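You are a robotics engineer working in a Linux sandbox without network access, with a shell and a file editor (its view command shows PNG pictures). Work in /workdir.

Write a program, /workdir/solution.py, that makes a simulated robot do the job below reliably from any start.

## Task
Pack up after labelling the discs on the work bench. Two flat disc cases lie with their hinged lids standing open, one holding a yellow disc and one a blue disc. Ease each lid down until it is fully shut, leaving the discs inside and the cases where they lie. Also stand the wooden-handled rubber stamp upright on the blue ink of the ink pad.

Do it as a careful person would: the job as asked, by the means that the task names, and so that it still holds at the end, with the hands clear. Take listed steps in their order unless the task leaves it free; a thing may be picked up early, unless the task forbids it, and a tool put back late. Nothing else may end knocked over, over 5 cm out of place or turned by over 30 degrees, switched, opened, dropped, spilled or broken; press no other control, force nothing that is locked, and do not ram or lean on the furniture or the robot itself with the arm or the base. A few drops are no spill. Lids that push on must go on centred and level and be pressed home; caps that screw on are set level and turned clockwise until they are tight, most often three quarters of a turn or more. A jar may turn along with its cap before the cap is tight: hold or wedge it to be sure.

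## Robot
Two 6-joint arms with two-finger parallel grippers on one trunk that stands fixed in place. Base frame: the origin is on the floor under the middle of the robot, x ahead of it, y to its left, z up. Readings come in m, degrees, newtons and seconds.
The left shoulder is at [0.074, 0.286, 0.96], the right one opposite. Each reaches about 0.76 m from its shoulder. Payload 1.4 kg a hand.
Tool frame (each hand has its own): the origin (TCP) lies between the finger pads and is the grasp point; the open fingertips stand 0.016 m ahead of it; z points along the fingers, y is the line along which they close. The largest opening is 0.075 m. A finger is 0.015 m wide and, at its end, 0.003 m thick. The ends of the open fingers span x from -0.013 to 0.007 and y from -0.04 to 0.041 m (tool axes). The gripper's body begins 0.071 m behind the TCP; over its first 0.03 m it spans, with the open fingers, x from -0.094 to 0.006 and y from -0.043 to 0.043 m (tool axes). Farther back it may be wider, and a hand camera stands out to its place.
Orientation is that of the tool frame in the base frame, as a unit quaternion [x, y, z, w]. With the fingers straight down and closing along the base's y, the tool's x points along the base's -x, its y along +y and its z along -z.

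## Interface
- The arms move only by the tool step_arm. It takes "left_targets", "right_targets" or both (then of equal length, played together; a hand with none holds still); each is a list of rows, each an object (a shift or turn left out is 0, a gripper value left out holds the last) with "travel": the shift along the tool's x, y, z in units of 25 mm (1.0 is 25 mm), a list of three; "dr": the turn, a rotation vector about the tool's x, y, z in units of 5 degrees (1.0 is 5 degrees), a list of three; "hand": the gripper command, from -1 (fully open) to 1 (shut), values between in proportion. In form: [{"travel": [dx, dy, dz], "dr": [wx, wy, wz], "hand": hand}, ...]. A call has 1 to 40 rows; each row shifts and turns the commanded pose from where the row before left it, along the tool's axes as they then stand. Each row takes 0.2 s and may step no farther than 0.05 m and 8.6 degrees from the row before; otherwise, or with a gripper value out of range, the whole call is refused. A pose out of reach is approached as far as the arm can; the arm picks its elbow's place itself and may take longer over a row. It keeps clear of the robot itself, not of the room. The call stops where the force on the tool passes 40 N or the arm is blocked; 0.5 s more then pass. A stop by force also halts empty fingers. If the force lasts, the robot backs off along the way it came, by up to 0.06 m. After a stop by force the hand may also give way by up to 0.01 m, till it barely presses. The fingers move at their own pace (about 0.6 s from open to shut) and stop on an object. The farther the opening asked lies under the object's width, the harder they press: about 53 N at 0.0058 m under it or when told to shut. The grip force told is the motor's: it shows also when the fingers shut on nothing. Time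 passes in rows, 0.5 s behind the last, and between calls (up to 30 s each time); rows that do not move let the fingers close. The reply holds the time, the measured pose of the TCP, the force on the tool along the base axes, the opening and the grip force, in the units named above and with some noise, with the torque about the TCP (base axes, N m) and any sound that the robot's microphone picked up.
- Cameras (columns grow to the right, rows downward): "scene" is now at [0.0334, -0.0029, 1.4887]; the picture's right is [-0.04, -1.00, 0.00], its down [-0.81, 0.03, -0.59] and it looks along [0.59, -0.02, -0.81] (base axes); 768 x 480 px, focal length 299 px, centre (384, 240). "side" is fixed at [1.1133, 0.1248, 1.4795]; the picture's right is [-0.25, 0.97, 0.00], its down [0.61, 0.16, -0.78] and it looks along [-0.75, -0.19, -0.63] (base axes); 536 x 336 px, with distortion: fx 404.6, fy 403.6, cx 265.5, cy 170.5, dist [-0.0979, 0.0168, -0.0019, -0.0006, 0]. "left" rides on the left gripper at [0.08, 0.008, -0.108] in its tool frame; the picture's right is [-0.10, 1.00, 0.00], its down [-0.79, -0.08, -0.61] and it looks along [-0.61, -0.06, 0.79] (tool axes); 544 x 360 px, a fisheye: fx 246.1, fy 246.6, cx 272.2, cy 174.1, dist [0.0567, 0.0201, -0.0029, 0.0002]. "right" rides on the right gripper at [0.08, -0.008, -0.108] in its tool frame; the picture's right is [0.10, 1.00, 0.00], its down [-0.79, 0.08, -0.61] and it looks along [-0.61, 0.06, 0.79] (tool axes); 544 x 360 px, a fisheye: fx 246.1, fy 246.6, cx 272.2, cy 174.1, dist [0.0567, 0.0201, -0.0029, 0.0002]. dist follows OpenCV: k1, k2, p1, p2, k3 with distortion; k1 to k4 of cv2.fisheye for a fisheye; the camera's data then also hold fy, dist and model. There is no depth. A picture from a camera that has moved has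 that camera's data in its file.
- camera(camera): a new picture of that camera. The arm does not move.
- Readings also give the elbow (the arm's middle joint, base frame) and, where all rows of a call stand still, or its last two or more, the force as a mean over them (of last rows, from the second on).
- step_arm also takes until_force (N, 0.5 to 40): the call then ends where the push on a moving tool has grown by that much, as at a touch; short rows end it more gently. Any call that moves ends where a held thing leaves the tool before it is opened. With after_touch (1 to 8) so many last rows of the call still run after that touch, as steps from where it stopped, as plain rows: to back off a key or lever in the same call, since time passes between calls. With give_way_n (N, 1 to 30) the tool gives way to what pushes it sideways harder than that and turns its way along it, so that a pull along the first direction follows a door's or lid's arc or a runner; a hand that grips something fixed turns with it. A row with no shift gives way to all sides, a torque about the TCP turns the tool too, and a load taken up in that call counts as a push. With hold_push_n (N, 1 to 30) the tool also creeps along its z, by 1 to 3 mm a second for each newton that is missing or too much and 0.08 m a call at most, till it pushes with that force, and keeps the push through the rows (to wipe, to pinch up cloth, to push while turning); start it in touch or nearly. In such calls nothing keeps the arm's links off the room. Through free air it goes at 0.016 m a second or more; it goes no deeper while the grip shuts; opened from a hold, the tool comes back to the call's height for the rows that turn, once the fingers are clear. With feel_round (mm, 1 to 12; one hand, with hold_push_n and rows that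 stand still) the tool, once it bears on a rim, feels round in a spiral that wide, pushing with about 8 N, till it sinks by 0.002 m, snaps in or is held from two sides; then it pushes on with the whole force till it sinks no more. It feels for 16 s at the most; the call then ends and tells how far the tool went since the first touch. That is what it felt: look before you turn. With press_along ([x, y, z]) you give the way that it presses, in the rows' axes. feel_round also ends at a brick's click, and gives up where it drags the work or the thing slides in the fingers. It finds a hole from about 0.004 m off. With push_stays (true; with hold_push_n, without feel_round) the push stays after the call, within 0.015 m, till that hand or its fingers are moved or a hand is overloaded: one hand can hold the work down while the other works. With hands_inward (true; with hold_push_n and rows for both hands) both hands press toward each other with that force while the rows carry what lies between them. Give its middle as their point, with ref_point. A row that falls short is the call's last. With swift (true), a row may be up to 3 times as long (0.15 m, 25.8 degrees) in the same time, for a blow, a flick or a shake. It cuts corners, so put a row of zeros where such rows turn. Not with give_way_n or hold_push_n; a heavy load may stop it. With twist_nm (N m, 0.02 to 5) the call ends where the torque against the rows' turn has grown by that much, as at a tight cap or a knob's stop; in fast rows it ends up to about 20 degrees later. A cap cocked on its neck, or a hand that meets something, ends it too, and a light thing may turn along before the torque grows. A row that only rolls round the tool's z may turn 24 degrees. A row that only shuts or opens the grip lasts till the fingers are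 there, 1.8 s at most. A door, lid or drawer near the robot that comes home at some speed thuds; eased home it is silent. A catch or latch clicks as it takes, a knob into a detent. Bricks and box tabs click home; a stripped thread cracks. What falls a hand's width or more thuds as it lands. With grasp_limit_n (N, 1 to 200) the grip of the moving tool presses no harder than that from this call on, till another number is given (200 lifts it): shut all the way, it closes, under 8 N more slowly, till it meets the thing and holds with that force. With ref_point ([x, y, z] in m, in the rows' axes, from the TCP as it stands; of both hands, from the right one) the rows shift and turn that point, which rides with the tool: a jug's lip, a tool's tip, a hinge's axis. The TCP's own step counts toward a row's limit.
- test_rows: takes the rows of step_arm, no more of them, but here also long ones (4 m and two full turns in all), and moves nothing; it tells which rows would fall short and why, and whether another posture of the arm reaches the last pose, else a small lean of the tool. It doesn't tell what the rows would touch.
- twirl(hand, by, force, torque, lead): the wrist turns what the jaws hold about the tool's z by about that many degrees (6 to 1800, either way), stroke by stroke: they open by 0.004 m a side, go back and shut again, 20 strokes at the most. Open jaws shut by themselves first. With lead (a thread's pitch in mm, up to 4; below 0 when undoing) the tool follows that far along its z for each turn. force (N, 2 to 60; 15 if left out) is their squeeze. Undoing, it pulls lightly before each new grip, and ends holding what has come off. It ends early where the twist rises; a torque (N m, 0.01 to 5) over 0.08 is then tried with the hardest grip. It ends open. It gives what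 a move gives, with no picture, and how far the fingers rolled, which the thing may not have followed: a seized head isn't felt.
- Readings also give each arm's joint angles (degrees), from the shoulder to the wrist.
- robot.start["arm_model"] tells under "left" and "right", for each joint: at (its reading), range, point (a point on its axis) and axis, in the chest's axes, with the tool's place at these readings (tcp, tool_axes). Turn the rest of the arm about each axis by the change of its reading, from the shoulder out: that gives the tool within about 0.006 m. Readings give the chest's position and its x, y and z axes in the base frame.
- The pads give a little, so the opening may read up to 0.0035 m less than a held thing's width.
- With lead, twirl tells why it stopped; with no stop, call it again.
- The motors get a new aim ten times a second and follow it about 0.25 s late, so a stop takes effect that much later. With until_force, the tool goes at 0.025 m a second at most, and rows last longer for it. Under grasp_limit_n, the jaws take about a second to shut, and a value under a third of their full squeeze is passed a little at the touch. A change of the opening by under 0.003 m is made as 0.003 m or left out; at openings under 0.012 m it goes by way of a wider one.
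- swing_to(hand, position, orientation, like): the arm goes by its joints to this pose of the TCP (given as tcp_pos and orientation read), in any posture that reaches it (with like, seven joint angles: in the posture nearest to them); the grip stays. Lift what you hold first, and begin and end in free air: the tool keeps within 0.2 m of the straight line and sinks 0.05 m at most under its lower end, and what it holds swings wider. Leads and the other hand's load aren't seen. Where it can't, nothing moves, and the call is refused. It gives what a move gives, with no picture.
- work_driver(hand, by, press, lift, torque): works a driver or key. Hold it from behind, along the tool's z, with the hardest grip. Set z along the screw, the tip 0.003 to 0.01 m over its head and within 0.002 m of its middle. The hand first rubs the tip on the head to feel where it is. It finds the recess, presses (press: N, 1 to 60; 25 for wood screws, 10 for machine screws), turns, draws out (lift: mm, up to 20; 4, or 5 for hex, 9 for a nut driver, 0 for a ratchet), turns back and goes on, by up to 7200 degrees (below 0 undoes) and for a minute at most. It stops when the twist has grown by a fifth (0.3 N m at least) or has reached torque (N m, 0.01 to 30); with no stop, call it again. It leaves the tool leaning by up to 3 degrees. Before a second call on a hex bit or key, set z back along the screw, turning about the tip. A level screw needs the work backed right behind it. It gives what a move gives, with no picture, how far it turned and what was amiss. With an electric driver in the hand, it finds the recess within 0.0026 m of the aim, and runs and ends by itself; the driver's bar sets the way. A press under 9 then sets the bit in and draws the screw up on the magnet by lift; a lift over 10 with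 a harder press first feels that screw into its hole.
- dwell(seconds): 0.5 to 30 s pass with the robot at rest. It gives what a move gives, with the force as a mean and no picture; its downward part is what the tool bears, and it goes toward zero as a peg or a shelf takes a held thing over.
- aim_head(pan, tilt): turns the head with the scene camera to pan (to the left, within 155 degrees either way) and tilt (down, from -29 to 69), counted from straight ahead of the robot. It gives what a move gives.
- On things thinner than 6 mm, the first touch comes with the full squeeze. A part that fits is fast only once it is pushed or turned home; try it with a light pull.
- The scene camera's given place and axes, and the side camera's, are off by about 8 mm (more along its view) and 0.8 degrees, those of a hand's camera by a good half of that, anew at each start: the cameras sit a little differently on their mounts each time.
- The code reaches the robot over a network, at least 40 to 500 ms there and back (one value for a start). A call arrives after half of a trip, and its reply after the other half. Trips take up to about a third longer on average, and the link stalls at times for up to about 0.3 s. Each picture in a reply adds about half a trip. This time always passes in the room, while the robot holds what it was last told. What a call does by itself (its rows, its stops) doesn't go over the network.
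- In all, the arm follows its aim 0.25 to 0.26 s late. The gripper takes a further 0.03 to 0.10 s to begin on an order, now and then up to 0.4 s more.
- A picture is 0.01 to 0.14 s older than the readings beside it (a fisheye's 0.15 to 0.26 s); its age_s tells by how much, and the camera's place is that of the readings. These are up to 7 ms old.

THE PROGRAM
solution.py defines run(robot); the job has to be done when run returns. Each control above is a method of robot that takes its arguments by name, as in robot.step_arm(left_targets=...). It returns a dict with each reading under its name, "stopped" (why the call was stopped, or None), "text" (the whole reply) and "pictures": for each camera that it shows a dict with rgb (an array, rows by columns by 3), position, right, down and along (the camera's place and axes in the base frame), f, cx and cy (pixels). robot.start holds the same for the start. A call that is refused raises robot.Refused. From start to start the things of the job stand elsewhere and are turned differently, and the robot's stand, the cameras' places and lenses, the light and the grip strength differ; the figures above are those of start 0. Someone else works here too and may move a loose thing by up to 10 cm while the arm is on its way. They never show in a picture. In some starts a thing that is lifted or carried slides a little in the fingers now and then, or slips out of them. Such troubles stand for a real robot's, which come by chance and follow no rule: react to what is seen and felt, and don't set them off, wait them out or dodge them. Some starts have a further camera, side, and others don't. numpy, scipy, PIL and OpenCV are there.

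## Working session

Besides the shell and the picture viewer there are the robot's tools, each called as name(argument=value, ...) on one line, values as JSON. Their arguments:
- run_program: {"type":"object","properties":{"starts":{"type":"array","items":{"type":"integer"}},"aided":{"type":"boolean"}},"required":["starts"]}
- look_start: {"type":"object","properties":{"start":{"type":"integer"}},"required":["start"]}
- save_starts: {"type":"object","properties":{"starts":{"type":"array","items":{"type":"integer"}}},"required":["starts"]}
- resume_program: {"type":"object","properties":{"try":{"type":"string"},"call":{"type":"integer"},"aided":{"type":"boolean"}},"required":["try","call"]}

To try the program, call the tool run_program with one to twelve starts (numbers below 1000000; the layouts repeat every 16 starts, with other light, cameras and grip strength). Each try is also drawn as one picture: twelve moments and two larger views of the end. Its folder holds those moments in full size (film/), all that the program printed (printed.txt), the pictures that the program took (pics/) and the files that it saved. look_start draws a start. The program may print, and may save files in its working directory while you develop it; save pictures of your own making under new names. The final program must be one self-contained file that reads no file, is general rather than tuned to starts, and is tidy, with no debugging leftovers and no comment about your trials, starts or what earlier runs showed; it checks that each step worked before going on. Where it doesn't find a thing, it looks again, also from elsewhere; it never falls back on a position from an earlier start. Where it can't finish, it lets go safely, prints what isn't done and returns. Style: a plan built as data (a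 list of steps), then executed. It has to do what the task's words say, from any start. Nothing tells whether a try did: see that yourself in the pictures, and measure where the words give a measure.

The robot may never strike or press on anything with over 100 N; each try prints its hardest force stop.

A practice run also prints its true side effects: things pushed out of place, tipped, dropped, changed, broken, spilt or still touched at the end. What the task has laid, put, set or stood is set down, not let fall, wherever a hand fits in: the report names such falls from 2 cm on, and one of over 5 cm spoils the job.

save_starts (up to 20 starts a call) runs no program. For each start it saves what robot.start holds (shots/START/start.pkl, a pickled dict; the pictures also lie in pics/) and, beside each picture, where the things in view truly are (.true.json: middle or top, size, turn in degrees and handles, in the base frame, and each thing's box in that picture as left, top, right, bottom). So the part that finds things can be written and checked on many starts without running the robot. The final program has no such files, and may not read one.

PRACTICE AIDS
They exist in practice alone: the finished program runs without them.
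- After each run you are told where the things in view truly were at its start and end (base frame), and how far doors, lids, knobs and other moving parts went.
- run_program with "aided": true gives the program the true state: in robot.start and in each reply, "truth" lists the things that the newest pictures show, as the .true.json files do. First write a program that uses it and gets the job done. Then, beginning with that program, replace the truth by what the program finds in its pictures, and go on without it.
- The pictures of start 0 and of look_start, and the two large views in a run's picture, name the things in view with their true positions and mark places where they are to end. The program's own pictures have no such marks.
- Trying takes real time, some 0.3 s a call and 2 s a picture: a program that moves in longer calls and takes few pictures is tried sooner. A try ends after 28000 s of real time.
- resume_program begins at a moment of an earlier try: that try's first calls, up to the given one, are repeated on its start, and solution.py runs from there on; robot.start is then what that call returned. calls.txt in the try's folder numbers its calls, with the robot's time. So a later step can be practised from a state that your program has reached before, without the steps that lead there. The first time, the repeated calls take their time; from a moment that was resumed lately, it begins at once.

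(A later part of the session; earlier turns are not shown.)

```bash
cd /workdir && wc -l src/*.py && cat src/a_head.py src/b_vision.py
```

```text
  149 src/a_head.py
    3 src/b_stub.py
  467 src/b_vision.py
  215 src/c_arm.py
  165 src/d_plan.py
   54 src/e_aided.py
   19 src/e_exp.py
  316 src/e_job.py
    1 src/x_cases.py
   17 src/x_drop.py
   55 src/x_log.py
    6 src/x_resume.py
 1467 total
"""Shut the two disc cases and stand the rubber stamp on the ink of the ink pad.

Poses are 4 x 4 matrices in the base frame; lengths are in metres, angles in degrees.
Things are found by fitting their outlines to pictures: roughly with the head camera, then
closely with the camera of the hand that works on them.
"""
import itertools
import math
from collections import namedtuple
from functools import partial

import cv2
import numpy as np
from scipy.spatial.transform import Rotation

BENCH_Z = 0.76
WORK_AREA = ((0.20, 0.84), (-0.42, 0.42))

# A case's frame lies on the bench under the middle of its disc, y pointing away from the hinge.
DISC_RADIUS, DISC_Z = 0.060, 0.005
CASE_BOX = ((-0.0625, -0.079, 0.0), (0.0625, 0.063, 0.012))
OPEN_CASE_BOX = ((-0.0625, -0.095, 0.0), (0.0625, 0.063, 0.14))
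HINGE_Y, HINGE_Z, LID_LENGTH, LID_OPEN = -0.066, 0.010, 0.129, 100.0

# The ink's frame lies in the middle of the ink, x along its long side, y away from the pad's lid.
INK_HALF, INK_Z = (0.052, 0.0312), 0.014
PAD_BOX = ((-0.055, -0.036, -INK_Z), (0.055, 0.036, 0.001))
PAD_LID_BOX = ((-0.055, -0.108, -INK_Z), (0.055, -0.036, -0.008))

# The stamp's frame lies in the middle of its sole, x along the block, z up the handle.
BLOCK_HALF, BLOCK_Z, SOLE_HALF = (0.031, 0.015), (0.004, 0.015), (0.0295, 0.0135)
KNOB_Z, KNOB_WIDTH, STAMP_MIDDLE = 0.061, 0.030, (0.0, 0.0, 0.035)
STAMP_BOX = ((-0.031, -0.016, 0.0), (0.031, 0.016, 0.078))
STAMP_HULL = np.array([(x * half_x, y * half_y, z) for x in (-1, 1) for y in (-1, 1) for half_x, half_y, z in
                       ((*BLOCK_HALF, 0.0), (*BLOCK_HALF, BLOCK_Z[1]), (0.015, 0.015, KNOB_Z))])


class Setback(Exception):
    """An attempt at a step cannot go on."""


# ---------------------------------------------------------------- geometry

def shift(x=0.0, y=0.0, z=0.0):
    """Pure translation; arrays give a stack of poses."""
    offsets = np.stack(np.broadcast_arrays(x, y, z), -1)
    poses = np.broadcast_to(np.eye(4), offsets.shape[:-1] + (4, 4)).copy()
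    poses[..., :3, 3] = offsets
    return poses


def turn(axis, angle):
    """Pure rotation about the axis "x", "y" or "z"; an array gives a stack of poses."""
    angle = np.radians(angle)
    i, j = {"x": (1, 2), "y": (2, 0), "z": (0, 1)}[axis]
    poses = np.broadcast_to(np.eye(4), angle.shape + (4, 4)).copy()
    poses[..., i, i] = poses[..., j, j] = np.cos(angle)
    poses[..., j, i], poses[..., i, j] = np.sin(angle), -np.sin(angle)
    return poses


def spun(point, twist):
    """Rotation about a point by a rotation vector."""
    pose = shift(*point)
    pose[:3, :3] = Rotation.from_rotvec(twist, degrees=True).as_matrix()
    return pose @ shift(*-np.asarray(point))


def circle(count):
    """Points spread evenly round the level unit circle."""
    angles = np.linspace(0, 2 * np.pi, count, endpoint=False)
    return np.c_[np.cos(angles), np.sin(angles), np.zeros(count)]


def place(pose):
    return pose[..., :3, 3]


def heading(pose):
    return math.degrees(math.atan2(pose[1, 0], pose[0, 0]))


def wrap(angle, period=360.0):
    return (angle + period / 2) % period - period / 2


def carry(pose, points):
    """Points given in the pose's frame, expressed in the base frame."""
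    return points @ np.swapaxes(pose[..., :3, :3], -1, -2) + pose[..., None, :3, 3]


def lowest(stamp):
    """Height of the stamp's lowest point."""
    return carry(stamp, STAMP_HULL)[..., 2].min(-1)


def upright(stamp):
    return stamp[2, 2] > 0.7


def resting(attitude, spot):
    """The stamp in this attitude with its middle over the spot and its lowest point as high."""
    middle = place(attitude @ shift(*STAMP_MIDDLE))
    return shift(spot[0] - middle[..., 0], spot[1] - middle[..., 1], spot[2] - lowest(attitude)) @ attitude


def twist_to(start, end):
    """The rotation vector, in base axes, that turns one pose like the other."""
    return Rotation.from_matrix(end[..., :3, :3] @ start[:3, :3].T).as_rotvec(degrees=True)


def knob_of(stamp):
    return place(stamp @ shift(z=KNOB_Z))


def apart(a, b):
    """Horizontal distance between two poses."""
    return float(np.linalg.norm((place(a) - place(b))[:2]))


def between(start, end, step, swing):
    """Poses that lead straight from start to end in steps of at most that length and angle."""
    twist = Rotation.from_matrix(start[:3, :3].T @ end[:3, :3]).as_rotvec()
    way = place(end) - place(start)
    count = max(1, math.ceil(max(np.linalg.norm(way) / step,
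                                 np.degrees(np.linalg.norm(twist)) / swing) - 1e-6))
    share = np.arange(1, count + 1)[:, None] / count
    poses = shift(*(place(start) + share * way).T)
    poses[:, :3, :3] = start[:3, :3] @ Rotation.from_rotvec(share * twist).as_matrix()
    return poses


def distance_to(points, obstacles):
    """Distance from each point to the nearest of the (pose, box) obstacles."""
    distance = np.full(points.shape[:-1], np.inf)
    for pose, (low, high) in obstacles:
        local = (points - place(pose)) @ pose[:3, :3]
        distance = np.minimum(distance, np.linalg.norm(local - np.clip(local, low, high), axis=-1))
    return distance


def pointing(azimuth, tilt):
    """Tool orientation: jaws level, fingers tilted from straight down toward the azimuth."""
    return turn("z", azimuth) @ turn("y", 180.0 - np.asarray(tilt, float))


STANDING, LYING = np.eye(4), (turn("x", 90.0), turn("y", 107.0))


# ---------------------------------------------------------------- pictures

BINS = 24      # directions that edges are sorted into
UNSEEN = 0.25  # evidence for an edge that is hidden or outside the picture


def ramp(value, low, high):
    return np.clip((value - low) / (high - low), 0.0, 1.0)


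def woodiness(rgb):
    """From 0 to 1: how much each colour is the beige of wood, neither grey nor full yellow."""
    red, green, blue = np.moveaxis(np.log(rgb + 8), -1, 0)
    return (ramp(red - blue, 0.1, 0.25) * ramp(red - green, 0.02, 0.08)
            * ramp(green - blue, 0.05, 0.12) * ramp(blue - green, -0.9, -0.7))


class Picture:
    """A picture with its lens, and maps of the evidence for edges of each kind and direction."""

    def __init__(self, data):
        self.rgb = np.asarray(data["rgb"], np.float32)
        self.height, self.width = self.rgb.shape[:2]
        self.eye = np.array(data["position"], float)
        self.axes = np.array([data["right"], data["down"], data["along"]], float)
        self.focal = np.array([data["f"], data.get("fy", data["f"])], float)
        self.centre = np.array([data["cx"], data["cy"]], float)
        self.fisheye = data.get("model") == "fisheye"
        dist = np.r_[data.get("dist", []), np.zeros(5)]
        self.dist = dist[:4] if self.fisheye else dist[[0, 1, 4]]
        self.maps, self.changed = {}, None

    def compare(self, earlier):
        """Mark the patches that differ from an earlier picture of the same view."""
        now, before = (np.log(cv2.GaussianBlur(picture.rgb, (0, 0), 1.0) + 20) for picture in (self, earlier))
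        differs = np.abs(now - before - np.median(now - before, (0, 1))).max(-1) > 0.08
        self.changed = cv2.dilate(cv2.erode(np.float32(differs), np.ones((5, 5))), np.ones((11, 11)))

    def shift_camera(self, change):
        self.eye, self.axes = carry(change, self.eye[None])[0], self.axes @ change[:3, :3].T

    def radius(self, angle):
        """Distance from the picture's centre, in focal lengths, of a ray this far off axis."""
        r = angle if self.fisheye else np.tan(np.minimum(angle, 1.2))
        return r * (1 + sum(k * r ** (2 * i + 2) for i, k in enumerate(self.dist)))

    def project(self, points):
        local = (points - self.eye) @ self.axes.T
        off = np.maximum(np.hypot(local[..., 0], local[..., 1]), 1e-9)
        scale = self.radius(np.arctan2(off, local[..., 2])) / off
        return self.centre + self.focal * local[..., :2] * scale[..., None]

    def ray(self, pixel):
        flat = (np.asarray(pixel, float) - self.centre) / self.focal
        off = max(np.linalg.norm(flat), 1e-9)
        angles = np.linspace(0, 1.5 if self.fisheye else 1.1, 600)
        angle = np.interp(off, np.maximum.accumulate(self.radius(angles)), angles)
        return np.r_[flat / off * math.sin(angle), math.cos(angle)] @ self.axes

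    def shows(self, points, border=0):
        pixels = self.project(points)
        return ((pixels >= border) & (pixels <= (self.width - 1 - border, self.height - 1 - border))).all(-1)

    def colours(self, points):
        u, v = np.clip(np.rint(self.project(points)), 0, (self.width - 1, self.height - 1)).astype(int).T
        return self.rgb[v, u]

    def evidence(self, cue):
        """For each outward direction, how much each pixel looks like an edge of this kind."""
        if cue not in self.maps:
            smooth = cv2.GaussianBlur(self.rgb, (0, 0), 0.8)
            red, green, blue = np.moveaxis(smooth, -1, 0)
            inside = None
            if cue == "ink":
                layers = 5 * np.sqrt(np.maximum(blue - np.maximum(red, green), 0) + 25)[..., None]
                inside = ramp((blue - np.maximum(red, green)) / (blue + 25), 0.05, 0.15)
            elif cue in ("bright", "dark"):
                layers = (3 if cue == "bright" else -3) * np.sqrt(smooth.max(-1, keepdims=True) + 10)
            else:
                layers = 20 * np.log(smooth + 20)
            if cue in ("wood", "changed"):
                inside = woodiness(smooth) if cue == "wood" else self.changed
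            self.maps[cue] = edge_maps(layers, inside, signed=cue in ("ink", "bright", "dark"))
        return self.maps[cue]

    def blank(self, cue, points):
        """Take the evidence for this kind of edge as unknown on and around the points' hull."""
        mask = np.zeros((self.height, self.width), np.uint8)
        cv2.fillConvexPoly(mask, cv2.convexHull(np.rint(self.project(points)).astype(np.int32)), 1)
        self.evidence(cue)[:, cv2.dilate(mask, np.ones((9, 9), np.uint8)) > 0] = UNSEEN


def edge_maps(layers, inside, signed):
    """Edge strength by direction, levelled to the local contrast and gated by the inner colour."""
    height, width = layers.shape[:2]
    dx, dy = (cv2.Sobel(layers, cv2.CV_32F, *order, scale=1 / 8).reshape(layers.shape) for order in ((1, 0), (0, 1)))
    xx, xy, yy = (dx * dx).mean(-1), (dx * dy).mean(-1), (dy * dy).mean(-1)
    contrast = np.sqrt(cv2.GaussianBlur(xx + yy, (0, 0), 1.6) + 0.5) * 1.35
    maps = np.empty((BINS, height, width), np.float32)
    for k in range(BINS):
        c, s = math.cos(2 * math.pi * k / BINS), math.sin(2 * math.pi * k / BINS)
        across = np.sqrt(np.maximum(c * c * xx + 2 * c * s * xy + s * s * yy, 0))
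        along = np.sqrt(np.maximum(s * s * xx - 2 * c * s * xy + c * c * yy, 0))
        if signed:
            across = -(c * dx + s * dy)[..., 0]
        maps[k] = np.clip((across - 0.8 * along) / contrast, 0, None)
        if inside is not None:
            maps[k] *= cv2.warpAffine(inside, np.float32([[1, 0, 2 * c], [0, 1, 2 * s]]), (width, height))
    return maps


# ---------------------------------------------------------------- outlines of the things

# Samples along edges in a thing's own frame: each with its outward normal across the line of
# sight and the length that it stands for.
Outline = namedtuple("Outline", "points normals lengths")
Model = namedtuple("Model", "outline cue middle")


def joined(*outlines):
    return Outline(*(np.concatenate(part) for part in zip(*outlines)))


def kept(outline, keep):
    return Outline(*(part[keep] for part in outline))


def lines(starts, ends, middle, eye, spacing):
    """Outline of straight edges whose outer side faces away from the middle."""
    counts = np.ceil(np.linalg.norm(ends - starts, axis=1) / spacing).astype(int)
    edge = np.repeat(np.arange(len(counts)), counts)
    pieces = ((ends - starts) / counts[:, None])[edge]
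    points = starts[edge] + (np.arange(len(edge)) - (np.cumsum(counts) - counts)[edge] + 0.5)[:, None] * pieces
    sight = points - eye
    normals = np.cross(pieces, sight / np.linalg.norm(sight, axis=1, keepdims=True))
    lengths = np.linalg.norm(normals, axis=1) + 1e-9
    outward = np.sign(np.sum(normals * (points - middle), 1))
    return Outline(points, normals * (outward / lengths)[:, None], lengths)


def loop(corners, eye, spacing):
    corners = np.asarray(corners, float)
    return lines(corners, np.roll(corners, -1, 0), corners.mean(0), eye, spacing)


def rectangle(x, y, z):
    return np.array([(x[0], y[0], z), (x[1], y[0], z), (x[1], y[1], z), (x[0], y[1], z)], float)


def prism(plan, low, high, eye, spacing):
    """Silhouette and level creases of an upright prism on a convex, anticlockwise plan."""
    under, over = (np.c_[plan, np.full(len(plan), z)] for z in (low, high))
    run = np.roll(plan, -1, 0) - plan
    facing = run[:, 1] * (eye[0] - plan[:, 0]) - run[:, 0] * (eye[1] - plan[:, 1]) > 0
    grazing = 0.06 * np.linalg.norm(eye)
    lower, upper = facing | (eye[2] < low - grazing), facing | (eye[2] > high + grazing)
    posts = facing != np.roll(facing, 1)
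    return lines(np.r_[under[lower], over[upper], under[posts]],
                 np.r_[np.roll(under, -1, 0)[lower], np.roll(over, -1, 0)[upper], over[posts]],
                 (under + over).mean(0) / 2, eye, spacing)


def behind_box(points, eye, low, high):
    sight = eye - points
    sight[sight == 0] = 1e-9
    near, far = (np.asarray(low) - points) / sight, (np.asarray(high) - points) / sight
    return np.maximum(np.minimum(near, far).max(1), 0) < np.minimum(np.maximum(near, far).min(1), 1)


HANDLE_Z = np.array([0.015, 0.0205, 0.026, 0.0315, 0.036, 0.040, 0.044, 0.048, 0.052, 0.056, KNOB_Z])
HANDLE_R = np.array([0.0086, 0.0082, 0.0078, 0.0073, 0.0073, 0.0081, 0.0092, 0.0106, 0.0124, 0.0141, 0.0156])
BLOCK_PLAN = np.array([(0.031, 0.013), (0.029, 0.015), (-0.029, 0.015), (-0.031, 0.013),
                       (-0.031, -0.013), (-0.029, -0.015), (0.029, -0.015), (0.031, -0.013)])


def stamp_outline(eye, with_sole=False):
    """The block and the sole as prisms, the handle as the envelope of balls along its axis."""
    spacing = max(0.002, np.linalg.norm(eye) / 250)
    centres = np.outer(HANDLE_Z, (0, 0, 1))
    sight = centres[-1] - eye
    first = np.cross(sight, (0, 1e-6, 1))
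    second = np.cross(first, sight)
    first, second = first / np.linalg.norm(first), second / np.linalg.norm(second)
    spokes = circle(int(2 * np.pi * HANDLE_R[-1] / spacing))[:, :2] @ (first, second)
    knob = Outline(centres[-1] + HANDLE_R[-1] * spokes, spokes, np.full(len(spokes), spacing))
    slope = np.clip(np.gradient(HANDLE_R, HANDLE_Z) / max(second[2], 1e-3), -0.9, 0.9)[:, None]
    flanks = [centres + HANDLE_R[:, None] * (side * np.sqrt(1 - slope ** 2) * first - slope * second)
< truncated lines 351-370 >
...e):
    return loop(circle(60) * DISC_RADIUS + (0, 0, DISC_Z), eye, 1.0)


def open_case_outline(eye):
    """Tray and disc, as far as the standing lid leaves them in sight, and the lid."""
    (x0, y0, _), (x1, y1, _) = CASE_BOX
    spacing = max(0.004, np.linalg.norm(eye) / 150)
    lid = shift(0, HINGE_Y, HINGE_Z) @ turn("x", LID_OPEN)
    flat = joined(prism(rectangle((x0, x1), (y0, y1), 0)[:, :2], 0.0, 0.008, eye, spacing), disc_outline(eye))
    from_lid = np.linalg.inv(lid)
    hidden = behind_box(carry(from_lid, flat.points), carry(from_lid, eye[None])[0],
                        (x0, 0.004, -0.001), (x1, LID_LENGTH, 0.001))
    return joined(kept(flat, ~hidden), loop(carry(lid, rectangle((-0.06, 0.06), (0.005, 0.125), 0)), eye, spacing))


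# The silhouette of a finger in the tool frame, y counted outward from its pad.
FINGER = np.array([(-0.0374, 0.0, -0.03), (-0.0071, 0.0, 0.014), (0.0062, 0.0005, 0.016),
                   (0.007, 0.0024, 0.014), (0.007, 0.0071, -0.012), (0.007, 0.0146, -0.03)])


def fingers_outline(eye, gap):
    fingers = [(FINGER + (0, gap / 2, 0)) * (1, side, 1) for side in (-1, 1)]
    return joined(*(lines(finger[:-1], finger[1:], finger.mean(0), eye, 0.002) for finger in fingers))


STAMP = Model(stamp_outline, "wood", STAMP_MIDDLE)
CLOSE_STAMP = Model(stamp_outline, "plain", (0.0, 0.0, KNOB_Z))  # shade and glare falsify its colour
LYING_STAMP = Model(partial(stamp_outline, with_sole=True), "plain", STAMP_MIDDLE)
INK = Model(ink_outline, "ink", (0.0, 0.0, 0.0))
DISC = Model(disc_outline, "bright", (0.0, 0.0, DISC_Z))
OPEN_CASE = Model(open_case_outline, "plain", (0.0, -0.04, 0.03))


# ---------------------------------------------------------------- fitting outlines to pictures

Match = namedtuple("Match", "score pose")


def ranked(matches):
    return sorted(matches, key=lambda match: -match.score)


def trace(picture, model, pose):
    """The outline at a pose: base-frame points, pixels, pixel normals, direction bins, weights."""
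    outline = model.outline(carry(np.linalg.inv(pose), picture.eye[None])[0])
    points = carry(pose, outline.points)
    pixels = picture.project(points)
    normals = picture.project(points + 1e-4 * outline.normals @ pose[:3, :3].T) - pixels
    normals /= np.linalg.norm(normals, axis=1, keepdims=True) + 1e-12
    bins = np.rint(np.arctan2(normals[:, 1], normals[:, 0]) * BINS / (2 * np.pi)).astype(int) % BINS
    return points, pixels, normals, bins, outline.lengths / outline.lengths.sum()


def slide(picture, model, seeds, reach, on_bench, slop=1, count=4):
    """The best matches among the seed poses, each slid over the picture by up to reach metres."""
    kernel, pad = np.ones((2 * slop + 1,) * 2, np.uint8), 160
    maps = np.array([np.pad(cv2.blur(cv2.dilate(layer, kernel), (3, 3)), pad, constant_values=UNSEEN)
                     for layer in picture.evidence(model.cue)])
    matches = []
    for seed in seeds:
        middle = place(seed @ shift(*model.middle))
        distance = np.linalg.norm(middle - picture.eye)
        span = int(min(pad // 2, reach * picture.focal[0] / distance + 1))
        if not picture.shows(middle, -span):
            continue
        _, pixels, _, bins, weights = trace(picture, model, seed)
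        scores = np.zeros((2 * span + 1, 2 * span + 1), np.float32)
        corners = np.rint(pixels).astype(int) + pad - span
        usable = ((corners >= 0) & (corners + 2 * span < maps.shape[:0:-1])).all(1)
        for (u, v), k, weight in zip(corners[usable], bins[usable], weights[usable].astype(np.float32)):
            scores += weight * maps[k, v:v + 2 * span + 1, u:u + 2 * span + 1]
        v, u = np.unravel_index(scores.argmax(), scores.shape)
        ray = picture.ray(picture.project(middle) + (u - span, v - span))
        if on_bench:
            distance = (middle[2] - picture.eye[2]) / min(ray[2], -0.05)
        matches.append(Match(float(scores[v, u]), shift(*(picture.eye + distance * ray - middle)) @ seed))
    return ranked(matches)[:count]


def refine(picture, model, pose, prior, freedom, levels=(1.5, 0.6, 0.25)):
    """Polish a match by random search on the edge evidence across its outline.

    freedom holds how far the pose may be from the prior one: three shifts and three turns.
    """
    rng = np.random.default_rng(0)
    maps = picture.evidence(model.cue)
    freedom = np.r_[freedom[:3], np.radians(freedom[3:])] + 1e-7
    offsets = np.arange(-12, 12.01, 0.25)
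    for softness in levels:
        middle = place(pose @ shift(*model.middle))
        points, pixels, normals, bins, weights = trace(picture, model, pose)
        u, v = np.moveaxis(pixels[:, None] + offsets[:, None] * normals[:, None], -1, 0)
        rows = np.clip(v, 0, picture.height - 1) + bins[:, None] * picture.height
        profiles = cv2.remap(maps.reshape(-1, picture.width), u.astype(np.float32), rows.astype(np.float32),
                             cv2.INTER_LINEAR)
        profiles[(u < 0) | (u > picture.width - 1) | (v < 0) | (v > picture.height - 1)] = UNSEEN
        profiles = cv2.GaussianBlur(profiles, (33, 1), softness * 4)
        motions = [np.broadcast_to(axis, points.shape) for axis in np.eye(3)]
        motions += [np.cross(axis, points - middle) for axis in np.eye(3)]
        rates = np.array([np.sum((picture.project(points + 1e-4 * motion) - pixels) * normals, 1) * 1e4
                          for motion in motions])
        astray = np.r_[middle - place(prior @ shift(*model.middle)),
                       Rotation.from_matrix(pose[:3, :3] @ prior[:3, :3].T).as_rotvec()]
        best = np.zeros(6)
        spread = np.linalg.inv((rates * weights) @ rates.T / (1.2 * softness) ** 2 + np.diag(freedom ** -2.0))
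        for _ in range(7):
            trials = best + rng.standard_normal((400, 6)) @ np.linalg.cholesky(spread).T
            trials[0] = best
            columns = np.clip(np.rint((trials @ rates + 12) * 4).astype(int), 0, len(offsets) - 1)
            scores = profiles[np.arange(len(points)), columns] @ weights
            order = np.argsort(0.004 * (((trials + astray) / freedom) ** 2).sum(1) - scores)
            best, score = trials[order[0]], float(scores[order[0]])
            spread = 0.3 * spread + 0.7 * np.cov(trials[order[:40]].T)
        pose = shift(*best[:3]) @ spun(middle, np.degrees(best[3:])) @ pose
    return Match(score, pose)


def search_level(picture, model, seeds, reach, count, finer=None):
    """Matches near the seed poses for a thing that keeps their height and lean."""
    return ranked(refine(picture, finer or model, match.pose, match.pose, (0.05, 0.05, 0.0, 0.0, 0.0, 30.0))
                  for match in slide(picture, model, seeds, reach, True, count=count))


def search_bench(picture, model, attitudes, cell, count, finer=None):
    """Matches anywhere in the work area for a thing resting in one of these attitudes."""
    (x0, x1), (y0, y1) = WORK_AREA
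    seeds = [shift(x, y, BENCH_Z) @ attitude for x in np.arange(x0 + cell / 2, x1, cell)
             for y in np.arange(y0 + cell / 2, y1, cell) for attitude in attitudes]
    return search_level(picture, model, seeds, 0.55 * cell, count, finer)


def search_near(picture, model, expected, reach, turns=(0,), axis=(0, 0, 1), tilt=4.0):
    """The best match, free in all six ways, around where a hand camera should see the thing.

    The thing is also tried turned by each of the turns about the axis. The best match is the one
    that explains most edges with least turning.
    """
    def merit(match):
        length = model.outline(carry(np.linalg.inv(match.pose), picture.eye[None])[0]).lengths.sum()
        return length * (match.score - UNSEEN - 0.002 * np.linalg.norm(twist_to(expected, match.pose)))

    middle = place(expected @ shift(*model.middle))
    sight = (middle - picture.eye) / np.linalg.norm(middle - picture.eye)
    seeds = [shift(*depth * sight) @ spun(middle, np.multiply(axis, angle)) @ expected
             for depth in np.linspace(-reach, reach, 1 + 2 * round(reach / 0.012)) for angle in turns]
    poses = [expected] + [match.pose for match in slide(picture, model, seeds, reach, False, slop=2, count=6)]
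    freedom = np.r_[(reach,) * 3, (tilt, tilt, 6.0) + np.abs(axis) * max(turns)]
    matches = [refine(picture, model, pose, expected, freedom, (2.5, 1.4, 0.6, 0.25)) for pose in poses]
    return max(matches + [refine(picture, model, expected, expected, np.r_[(reach,) * 3, 1.5, 1.5, 1.5])], key=merit)


def search_fingers(picture, tool, gap):
    """Where a hand's camera sees its own fingers."""
    model = Model(partial(fingers_outline, gap=gap), "dark", (0.0, 0.0, 0.0))
    sight = (place(tool) - picture.eye) / np.linalg.norm(place(tool) - picture.eye)
    seeds = [shift(*depth * sight) @ tool for depth in np.linspace(-0.018, 0.018, 13)]
    return ranked(refine(picture, model, match.pose, tool, (0.008, 0.008, 0.008, 0.5, 0.5, 0.5))
                  for match in slide(picture, model, seeds, 0.012, False, count=3))[0]


# ---------------------------------------------------------------- finding the things from afar

def stamp_distance(points):
    """Signed distance from the stamp to points in its frame."""
    beyond = np.abs(points - (0, 0, BLOCK_Z[1] / 2)) - (*BLOCK_HALF, BLOCK_Z[1] / 2)
    block = np.linalg.norm(np.maximum(beyond, 0), axis=-1) + np.minimum(beyond.max(-1), 0)
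    radius = np.linalg.norm(points[..., :2], axis=-1, keepdims=True)
    return np.minimum(block, (np.hypot(radius, points[..., 2:] - HANDLE_Z) - HANDLE_R).min(-1))


def shading_likeness(picture, pose):
    """Correlation of the picture with the shades that light from above gives the stamp, and how
    wooden it looks. Its trim may have other colours: the sole is red, and one side bears a label."""
    size, inverse = 31, np.linalg.inv(pose)
    sight = place(pose @ shift(*STAMP_MIDDLE)) - picture.eye
    frame = np.linalg.svd(sight[None])[2][1:]
    rays = sight + np.stack(np.meshgrid(*[np.linspace(-0.05, 0.05, size)] * 2), -1).reshape(-1, 2) @ frame
    rays /= np.linalg.norm(rays, axis=1, keepdims=True)
    floor = (lowest(pose) - picture.eye[2]) / np.minimum(rays[:, 2:], -0.05)
    depth = np.full_like(floor, np.linalg.norm(sight) - 0.06)
    for _ in range(16):
        depth = np.minimum(depth + stamp_distance(carry(inverse, picture.eye + depth * rays))[:, None], floor)
    points = picture.eye + depth * rays
    sky = 0.7 * (circle(6) + (0, 0, 1))
    light = sum(np.clip(stamp_distance(carry(inverse, points[:, None] + step * sky)) / step, -0.3, 0.7).mean(1)
                for step in (0.01, 0.03))
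    local, colours = carry(inverse, points), picture.colours(points)
    distance, wood, shades = stamp_distance(local), woodiness(colours), np.log(colours.sum(1) + 20)
    trim = (distance < 0.001) & ((local[:, 2] < BLOCK_Z[0] + 0.001) | (local[:, 2] < BLOCK_Z[1] - 0.0005)
                                 & (np.abs(local[:, 1]) > BLOCK_HALF[1] - 0.002))
    body = (distance < 0.001) & ~trim
    if not body.any():
        return 0.0, 0.0
    bare = cv2.erode(np.where(body | trim, 1.0, wood).reshape(size, size), np.ones((5, 5))).ravel()
    spread = np.cov(light, np.clip(shades - np.median(shades[body]), -0.5, 0.5),
                    aweights=np.select([body, trim], [1.0, wood], bare * (distance < 0.04)) + 1e-6)
    return spread[0, 1] / math.sqrt(spread[0, 0] * spread[1, 1] + 1e-12), wood[body].mean()


def as_stamp(picture, match):
    """The match scored anew: wood on wood shows faint edges, so its shading counts as well,
    and so does having edges on all sides."""
    _, pixels, _, bins, weights = trace(picture, STAMP, match.pose)
    u, v = np.clip(np.rint(pixels), 0, (picture.width - 1, picture.height - 1)).astype(int).T
    edges, sectors = picture.evidence(STAMP.cue)[bins, v, u], bins * 6 // BINS
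    by_sector = np.bincount(sectors, edges * weights, 6) / (np.bincount(sectors, weights, 6) + 1e-9)
    likeness, wooden = shading_likeness(picture, match.pose)
    return Match((match.score + likeness + np.sort(by_sector)[:3].mean()) * wooden, match.pose)


def stamp_matches(picture):
    """Candidates for the stamp. If none that stands is convincing, all its resting attitudes are
    tried, and fitted whatever their colour. It seldom comes to lie on the short end of its block."""
    spins = turn("z", np.arange(0.0, 360.0, 12.0))
    matches = [as_stamp(picture, match) for match in search_bench(picture, STAMP, spins[:15], 0.1, 30)]
    if max((match.score for match in matches), default=0.0) < 1.2:
        for attitudes, handicap in ((spins[:15], 0.0), (spins @ LYING[0], 0.0), (spins @ LYING[1], 0.2)):
            for match in search_bench(picture, STAMP, resting(attitudes, (0, 0, 0)), 0.1, 15, LYING_STAMP):
                matches.append(Match(as_stamp(picture, match).score - handicap, match.pose))
    return ranked(matches)


def find_stamp(picture, things=()):
    """The stamp on the bench or, nearer along the line of sight, on one of the flat things."""
    stamp = next((match.pose for match in stamp_matches(picture) if match.score > 1.0), None)
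    for pose, box in things if stamp is not None else ():
        middle, top = place(stamp @ shift(*STAMP_MIDDLE)), pose[2, 3] + box[1][2]
        sight = picture.eye - middle
        spot = np.r_[middle[:2] + sight[:2] * (top - BENCH_Z) / sight[2], top]
        if top < BENCH_Z + 0.02 and distance_to(spot, [(pose, box)]) < 0.001:
            return resting(stamp, spot)
    return stamp


def find_ink(picture):
    attitudes = shift(z=INK_Z) @ turn("z", np.arange(0.0, 180.0, 8.0))
    for match in search_bench(picture, INK, attitudes, 0.12, 8):
        red, green, blue = np.median(picture.colours(carry(match.pose, circle(24) * (0.045, 0.025, 0))), 0)
        if match.score > 0.42 and blue > 1.4 * max(red, green):
            return max(match.pose @ turn("z", (0.0, 180.0)), key=lambda ink: woodiness(
                picture.colours(carry(ink, circle(24) * (0.04, 0.022, 0) + (0, 0.075, -INK_Z)))).mean())
    return None


def find_open_case(picture, colour):
    """The case whose disc of that colour lies open to view."""
    for disc in search_bench(picture, DISC, [np.eye(4)], 0.08, 12):
        red, _, blue = np.median(picture.colours(carry(disc.pose, circle(24) * 0.045)), 0)
        if disc.score > 0.55 and colour == ("yellow" if red > blue else "blue"):
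            seeds = disc.pose @ turn("z", np.arange(0.0, 360.0, 6.0))
            return search_level(picture, OPEN_CASE, seeds, 0.003, 5)[0].pose
    return None


def find_stamp_on_ink(picture, ink):
    """The pose of a stamp that stands on or by the ink, in the ink's frame."""
    seeds = ink @ turn("z", np.arange(0.0, 180.0, 10.0))
    matches = ranked(as_stamp(picture, match) for match in search_level(picture, STAMP, seeds, 0.04, 8))
    return next((np.linalg.inv(ink) @ match.pose for match in matches if match.score > 0.8), None)
```

```bash
cd /workdir && cat src/c_arm.py src/d_plan.py
```

```text
# ---------------------------------------------------------------- the arms

UPPER_ARM, FOREARM, FOREARM_BEND, WRIST_LINK = 0.264, 0.2522, 13.76, 0.074
SHOULDER_OUT, SHOULDER_Z, TOOL_FROM_WRIST = 0.02, 0.96, (0.044, 0.0, 0.166)
# The elbow is kept well bent: a nearly straight arm holds its height badly.
JOINT_RANGE = np.array([(-140, 140), (-88, 118), (36, 175), (-88, 88), (-88, 88), (-118, 118)], float)
LEAST_ELBOW = 31.0
TRUNK = (np.eye(4), ((-0.2, -0.45, 0.0), (0.165, 0.45, 0.852)))
FULL_OPENING, FINGERTIP, TRAVEL_Z = 0.075, 0.016, 1.0

# Spheres (x, y, z, radius) in the tool frame that cover the gripper's body and its camera.
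BODY = np.array([(0.087, 0, -0.118, 0.020), (0.055, 0, -0.125, 0.012), (0.02, 0, -0.125, 0.012),
                 (-0.044, 0, -0.13, 0.036), (-0.044, 0, -0.18, 0.04), (-0.044, 0, -0.24, 0.05)]
                + [(x, y, -0.087, 0.018) for x in (-0.008, -0.044, -0.08) for y in (-0.034, 0.034)])
# The same for a finger, y counted outward from its pad.
FINGER_SPHERES = np.array([(0.004, 0.001, 0.013, 0.003), (-0.005, 0.001, 0.013, 0.003),
                           (0.002, 0.002, -0.002, 0.005), (-0.014, 0.002, -0.002, 0.005),
                           (-0.003, 0.005, -0.028, 0.010), (-0.029, 0.005, -0.028, 0.008),
                           (-0.008, 0.010, -0.055, 0.014), (-0.045, 0.008, -0.055, 0.014)])


def hand(opening):
    """The spheres that cover the whole hand at this opening."""
    finger = FINGER_SPHERES + (0, opening / 2, 0, 0)
    return np.r_[BODY, finger, finger * (1, -1, 1, 1)]


def clearance(tools, spheres, obstacles):
    """Least distance from the spheres, at each tool pose, to the bench, the trunk and the obstacles."""
    centres = carry(tools, spheres[:, :3])
    room = np.minimum(centres[..., 2] - BENCH_Z, distance_to(centres, [TRUNK, *obstacles]))
    return (room - spheres[:, 3]).min(-1)


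class Link:
    """The robot's controls, with its newest readings and the sounds that it has heard."""

    def __init__(self, robot):
        self.robot, self.readings, self.sounds = robot, dict(robot.start), []
        self.cameras = set(robot.start.get("pictures", ()))

    def call(self, control, **arguments):
        try:
            reply = getattr(self.robot, control)(**arguments)
        except self.robot.Refused as refusal:
            raise Setback(f"{control} was refused: {refusal}") from refusal
        self.readings.update(reply)
        if reply.get("heard"):
            self.sounds.append(str(reply["heard"]))
        return reply

    def heard(self, sound):
        return any(sound in heard for heard in self.sounds)

    def picture(self, camera):
        return Picture(self.call("camera", camera=camera)["pictures"][camera])


class Arm:
    """One arm: its kinematics, the pose that it was last told (aim) and its moves."""

    def __init__(self, link, side):
        self.link, self.side = link, side
        sign = 1 if side == "left" else -1
        self.mount = np.array([0.06, 0.3 * sign, SHOULDER_Z])
        self.rest = shift(0.24, 0.45 * sign, 1.02) @ pointing(25 * sign, 12)
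        self.lookout = shift(0.36, 0.1 * sign, 1.0) @ pointing(-15 * sign, 10)
        self.aim = self.pose
        self.fingers = Match(0.6, np.eye(4))  # where the hand's camera sees them, in the tool frame
        self.droop = np.zeros(3)              # how the hand is truly turned from its reading

    @property
    def pose(self):
        pose = shift(*self.link.readings[f"{self.side}_tcp_pos"])
        pose[:3, :3] = Rotation.from_quat(self.link.readings[f"{self.side}_orientation"]).as_matrix()
        return pose

    @property
    def gap(self):
        return self.link.readings[f"{self.side}_finger_gap"]

    @property
    def holding(self):
        return 0.008 < self.gap < 0.07 and self.link.readings[f"{self.side}_finger_force"] > 5

    @property
    def hindered(self):
        """Whether the hand stays farther from its aim than friction and sag explain."""
        lag = place(self.pose) - place(self.aim)
        return lag[2] > 0.014 or np.linalg.norm(lag[:2]) > 0.012

    def picture(self):
        """A picture from the hand, with the camera placed by how it sees the hand's own fingers."""
        picture, tool = self.link.picture(self.side), self.pose
        if self.gap > 0.07:
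            seen = search_fingers(picture, tool, self.gap)
            if seen.score > self.fingers.score:
                self.fingers = Match(seen.score, np.linalg.inv(tool) @ seen.pose)
        picture.shift_camera(spun(place(tool), self.droop) @ tool @ np.linalg.inv(tool @ self.fingers.pose))
        return picture

    def joints(self, tools):
        """Joint angles for tool poses; the elbow is straight where a pose lies out of reach."""
        wrist = place(tools @ shift(*-np.array(TOOL_FROM_WRIST))) - self.mount
        yaw = np.degrees(np.arctan2(wrist[..., 1], wrist[..., 0]))
        m = turn("z", -yaw) @ tools @ turn("y", -90)
        pitch = np.arctan2(-m[..., 2, 0], m[..., 0, 0])
        sway = np.arcsin(np.clip(m[..., 1, 0], -1, 1))
        roll = np.arctan2(-m[..., 1, 2], m[..., 1, 1])
        out = np.hypot(wrist[..., 0], wrist[..., 1]) - SHOULDER_OUT - WRIST_LINK * np.cos(pitch)
        up = wrist[..., 2] + WRIST_LINK * np.sin(pitch)
        fold = np.arccos(np.clip((out ** 2 + up ** 2 - UPPER_ARM ** 2 - FOREARM ** 2)
                                 / (2 * UPPER_ARM * FOREARM), -1, 1))
        shoulder = np.degrees(np.arctan2(out, up) - np.arctan2(FOREARM * np.sin(fold),
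                                                               UPPER_ARM + FOREARM * np.cos(fold)))
        elbow = np.degrees(fold) + FOREARM_BEND
        return np.stack([yaw, shoulder, elbow, wrap(np.degrees(pitch) + 90 - shoulder - elbow),
                         np.degrees(sway), np.degrees(roll)], -1)

    def tools(self, joints):
        """Tool poses for joint angles."""
        yaw, shoulder, elbow, pitch, sway, roll = np.moveaxis(joints, -1, 0)
        return (shift(*self.mount) @ turn("z", yaw) @ shift(x=SHOULDER_OUT) @ turn("y", shoulder)
                @ shift(z=UPPER_ARM) @ turn("y", elbow - FOREARM_BEND) @ shift(z=FOREARM)
                @ turn("y", pitch + FOREARM_BEND - 90) @ shift(x=WRIST_LINK) @ turn("z", sway)
                @ turn("x", roll) @ turn("y", 90) @ shift(*TOOL_FROM_WRIST))

    def slack(self, tools):
        """How far the tightest joint stays from its limit at each tool pose."""
        joints = self.joints(tools)
        spare = np.minimum(joints - JOINT_RANGE[:, 0], JOINT_RANGE[:, 1] - joints)
        return (spare * (1, 1, 1, 1, 0.7, 1)).min(-1)

    def drawn_in(self, pose, distances):
        """The pose moved level toward the shoulder by each of the distances."""
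        yaw = math.radians(self.joints(pose)[0])
        return shift(-distances * math.cos(yaw), -distances * math.sin(yaw)) @ pose

    def within_reach(self, pose):
        nearer = self.drawn_in(pose, np.arange(0.0, 0.1, 0.001))
        return nearer[np.argmax(self.joints(nearer)[:, 2] > LEAST_ELBOW)]

    def follow(self, poses, step=0.03, swing=6.0, opening=None, **options):
        """Lead the aim through the poses; tells why the arm was stopped, or None."""
        path = [self.aim]
        for pose in poses:
            path.extend(between(path[-1], self.within_reach(pose), step, swing))
        for first in range(0, len(path) - 1, 40):
            part, rows = path[first:first + 41], []
            for before, after in zip(part, part[1:]):
                change = np.linalg.inv(before) @ after
                twist = Rotation.from_matrix(change[:3, :3]).as_rotvec(degrees=True)
                rows.append({"travel": (place(change) / 0.025).tolist(), "dr": (twist / 5).tolist()})
                if opening is not None:
                    rows[-1]["hand"] = 1 - 2 * opening / FULL_OPENING
            stopped = self.link.call("step_arm", **{f"{self.side}_targets": rows}, **options)["stopped"]
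            self.aim = self.pose if stopped else part[-1]
            if stopped:
                return stopped
        return None

    def move(self, poses, **options):
        stopped = self.follow(poses, **options)
        if stopped:
            raise Setback(f"the {self.side} arm was stopped: {stopped}")

    def reach(self, poses, tolerance=0.002, step=0.012, **options):
        """Lead the measured pose through the poses, aiming past them by what the soft joints lag."""
        for _ in range(4):
            lag = shift(*np.clip(place(self.aim) - place(self.pose), -0.018, 0.018))
            self.move(lag @ np.array([*poses, poses[-1]]), step=step, swing=4.0, **options)
            poses = poses[-1:]
            if self.hindered or np.linalg.norm(place(poses[-1]) - place(self.pose)) < tolerance:
                break

    def grip(self, opening, rows=4, **options):
        self.move([self.aim] * rows, opening=opening, **options)

    def touch_down(self, least, most, firmness=2):
        """Sink in short steps until the hand rests on something; tells whether it does.

        Before it has sunk by the least depth, a halt may be the joints' friction.
        """
        top, halts = self.pose[2, 3], 0
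        while top - self.pose[2, 3] < most:
            before = self.pose[2, 3]
            if self.follow([shift(z=-0.003) @ self.aim] * 2):
                return True
            halts = halts + 1 if before - self.pose[2, 3] < 0.001 else 0
            if halts >= (firmness if top - self.pose[2, 3] > least else 7):
                return True
        return False

    def overhead(self, pose):
        """Joint angles at travelling height over the pose, drawn in as far as the reach needs."""
        distances = np.array(sorted(np.arange(-0.07, 0.26, 0.01), key=abs))
        raised = shift(z=max(0.0, TRAVEL_Z - pose[2, 3])) @ self.drawn_in(pose, distances)
        slack = self.slack(raised)
        return np.clip(self.joints(raised[np.argmax(slack > min(12.0, slack.max() - 0.1))]), *JOINT_RANGE.T)

    def travel(self, target, opening=None):
        """Rise, swing over by the joints and come down to the target."""
        self.droop = np.zeros(3)
        first, last = self.overhead(self.aim), self.overhead(target)
        arc = self.tools(np.linspace(first, last, 2 + int(np.abs(last - first).max() / 5)))
        arc[1:-1, 2, 3] = np.maximum(arc[1:-1, 2, 3], TRAVEL_Z)
        self.move([*arc, target], step=0.04, swing=8.0, opening=opening)
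        if np.linalg.norm(place(self.pose) - place(target)) > 0.04:
            self.aim = self.pose
            raise Setback(f"the {self.side} arm fell short")

    def park(self):
        if np.linalg.norm(place(self.aim) - place(self.rest)) > 0.02:
            self.travel(self.rest)


# ---------------------------------------------------------------- choosing the moves

PUSH_RADIUS, PUSH_END = 0.095, 13.0
CARRY_HEIGHT, STAND_OFF, NARROW_OPENING = 0.036, 0.075, 0.046

Push = namedtuple("Push", "arm attitude")
Transfer = namedtuple("Transfer", "arm grasp target cost")


def combinations(*values):
    return (grid.ravel() for grid in np.meshgrid(*values))


def push_path(case, attitude):
    """Tool poses that take the shut fingertips from behind the lid along its arc."""
    angles = np.radians(np.linspace(90, PUSH_END, 12))
    y = HINGE_Y + np.r_[-0.07, PUSH_RADIUS * np.cos(angles)]
    z = HINGE_Z + np.r_[PUSH_RADIUS, PUSH_RADIUS * np.sin(angles)]
    tips = place(case @ shift(0, y, z))
    return shift(*tips.T) @ attitude[..., None, :, :] @ shift(z=-FINGERTIP)


def plan_push(arms, case, obstacles):
    """The arm and tool attitude that follow the lid's arc with most room to spare."""
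    azimuth, tilt = combinations(np.arange(-180, 180, 5), np.arange(15, 61, 5))
    attitudes = pointing(azimuth, tilt)
    paths = push_path(case, attitudes)
    lean_in = attitudes[:, :3, 2] @ case[:3, 1]
    room = clearance(paths, hand(0.0), obstacles).min(-1)
    options = []
    for arm in arms:
        slack = arm.slack(np.concatenate([shift(z=0.06) @ paths[:, :1], paths], 1)).min(-1)
        cost = (np.maximum(0, 16 - slack) / 8 + np.maximum(0, 0.025 - room) / 0.008
                + np.abs(lean_in - 0.25) * 3 + tilt / 60)
        cost[(slack < 3) | (room < 0.008) | (lean_in < -0.1)] = np.inf
        options.append((cost.min(), Push(arm, attitudes[cost.argmin()])))
    cost, push = min(options, key=lambda option: option[0])
    if not np.isfinite(cost):
        raise Setback("no hand can follow the lid's arc")
    return push


def backed_off(tool, distance):
    """The tool drawn back along its fingers, and raised a little."""
    return shift(z=0.3 * distance) @ tool @ shift(z=-distance)


def carried(stamp):
    """The stamp at carrying height: over the flat things, yet with no long way to fall."""
    return shift(z=BENCH_Z + CARRY_HEIGHT - lowest(stamp)) @ stamp


def carry_path(start, end, step, swing):
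    """Poses of the stamp at carrying height, its knob going straight from start to end."""
    knob = shift(z=KNOB_Z)
    way = between(start @ knob, end @ knob, step, swing) @ np.linalg.inv(knob)
    return carried(np.concatenate([[start], way]))


def stamp_grasps(stamp):
    """Tool poses in the stamp's frame that pinch it with level jaws, with a cost for each.

    Deep pinches of the knob from the side are best. Where the stamp lies on the bench, shallow
    ones serve, or a pinch of a corner of the block.
    """
    around, tilt, depth = combinations(np.arange(0, 360, 5), np.arange(-120, 121, 3), (0.003, -0.006))
    knob = shift(z=KNOB_Z) @ pointing(around, tilt) @ shift(0.003, 0.0, depth)
    knob_cost = ((np.abs(tilt) - 45) / 30) ** 2 + 1.5 * (tilt < 0) + 4.0 * (depth < 0)
    around, roll, x, y = combinations(np.arange(0, 360, 5), (-90, 90), (-0.021, 0.021), (-0.01, 0.01))
    block = shift(x, y, BLOCK_Z[1] / 2) @ turn("z", around) @ turn("x", roll) @ shift(z=-0.005)
    grasps, cost = np.r_[knob, block], np.r_[knob_cost, np.full(len(block), 7.0)]
    level = np.abs(grasps[:, :3, 1] @ stamp[2, :3]) < 0.32
    return grasps[level], cost[level]


def strain(arm, tools, opening, obstacles):
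    """Cost of each series of tool poses: joints near their limits, the hand near other things."""
    cost = np.full(len(tools), np.inf)
    slack = arm.slack(tools).min(-1)
    within = slack > 3
    room = clearance(tools[within], hand(opening), obstacles).min(-1)
    cost[within] = np.where(room < 0.003, np.inf, (np.maximum(0, 25 - slack[within]) / 12) ** 2
                            + (np.maximum(0, 0.025 - room) / 0.01) ** 2)
    return cost


def handling_strain(arm, stamp, grasps, opening, obstacles):
    """Cost of taking or leaving the stamp at this pose with each grasp."""
    tools = stamp @ grasps
    return strain(arm, np.stack([tools, backed_off(tools, STAND_OFF), shift(z=0.01) @ carried(stamp) @ grasps], 1),
                  opening, obstacles)


def delivery_strain(arm, stamp, target, grasps, obstacles):
    """Cost of carrying the stamp to the target and leaving it there, with each grasp."""
    cost = handling_strain(arm, target, grasps, FULL_OPENING, obstacles)
    able = np.isfinite(cost)
    if able.any():
        way = carry_path(stamp, target, 0.06, 20.0) @ grasps[able, None]
        cost[able] += 0.25 * strain(arm, way, KNOB_WIDTH, obstacles)
    return cost


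def plan_transfer(arms, stamp, targets, obstacles, failed=()):
    """The easiest way, if any, to take the stamp to one of the (pose, cost) targets.

    Tool poses like those that have failed are shunned. The hand cannot be levelled by the sight of
    a lying stamp, so there its body needs more room.
    """
    grasps, preference = stamp_grasps(stamp)
    tools = stamp @ grasps
    for tool in failed:
        preference += 8.0 * ((np.linalg.norm(place(tools) - place(tool), axis=1) < 0.02)
                             & (np.linalg.norm(twist_to(tool, tools), axis=1) < 15))
    if not upright(stamp):
        preference += (np.maximum(0, 0.03 - clearance(tools, BODY, obstacles)) / 0.005) ** 2
    options = []
    for arm in arms:
        taking = preference + handling_strain(arm, stamp, grasps, NARROW_OPENING, obstacles)
        able = np.isfinite(taking)
        for target, extra in targets if able.any() else ():
            cost = taking[able] + extra + delivery_strain(arm, stamp, target, grasps[able], obstacles)
            if np.isfinite(cost.min()):
                options.append(Transfer(arm, grasps[able][cost.argmin()], target, float(cost.min())))
    return min(options, key=lambda option: option.cost, default=None)


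def ink_targets(ink):
    """Poses that put the whole sole on the ink, with a cost for being askew."""
    return [(ink @ turn("z", flip + skew), (skew / 6) ** 2) for flip in (0, 180) for skew in (0, -6, 6, -12, 12)]


def bench_poses(stamp, attitude, obstacles, count):
    """The stamp in this attitude, turned all ways, on so many bare spots before the robot."""
    spots = np.array([(x, y, BENCH_Z) for x in np.arange(0.36, 0.57, 0.05) for y in np.arange(-0.15, 0.16, 0.05)])
    cost = np.linalg.norm(spots - place(stamp), axis=1) + 20 * np.maximum(0, 0.07 - distance_to(spots, obstacles))
    return [resting(turn("z", angle) @ attitude, spot) for spot in spots[np.argsort(cost)[:count]]
            for angle in range(0, 360, 30)]


def plan_route(takers, stamp, arms, ink, obstacles, failed):
    """A transfer by one of the takers onto the ink. Where that is too hard, the stamp is first
    stood on the bench, or even laid there anew, such that any of the arms can go on from there."""
    lying = max((side @ turn("z", flip) for side in LYING for flip in (0, 180)),
                key=lambda attitude: attitude[2, :3] @ stamp[2, :3])
    targets = ink_targets(ink)
    best = plan_transfer(takers, stamp, targets, obstacles, failed)
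    for attitude, bearable in ((STANDING, 12), (lying, 35))[:1 if upright(stamp) else 2]:
        if best is None or best.cost > bearable:
            onward = [(pose, plan_transfer(arms, pose, targets, obstacles))
                      for pose in bench_poses(stamp, attitude, obstacles, 3)]
            targets = [(pose, transfer.cost + 5) for pose, transfer in onward if transfer]
            options = filter(None, (best, plan_transfer(takers, stamp, targets, obstacles, failed)))
            best = min(options, key=lambda option: option.cost, default=None)
    return best


def plan_stamp_move(takers, stamp, arms, ink, obstacles, failed):
    """The stamp's next transfer. Ink that seems just out of reach may truly lie a little nearer."""
    for nearer in (0.0, 0.015, 0.03):
        transfer = plan_route(takers, stamp, arms, shift(x=-nearer) @ ink, obstacles, failed)
        if transfer:
            return transfer
    raise Setback("no hand can take the stamp to the ink")
```

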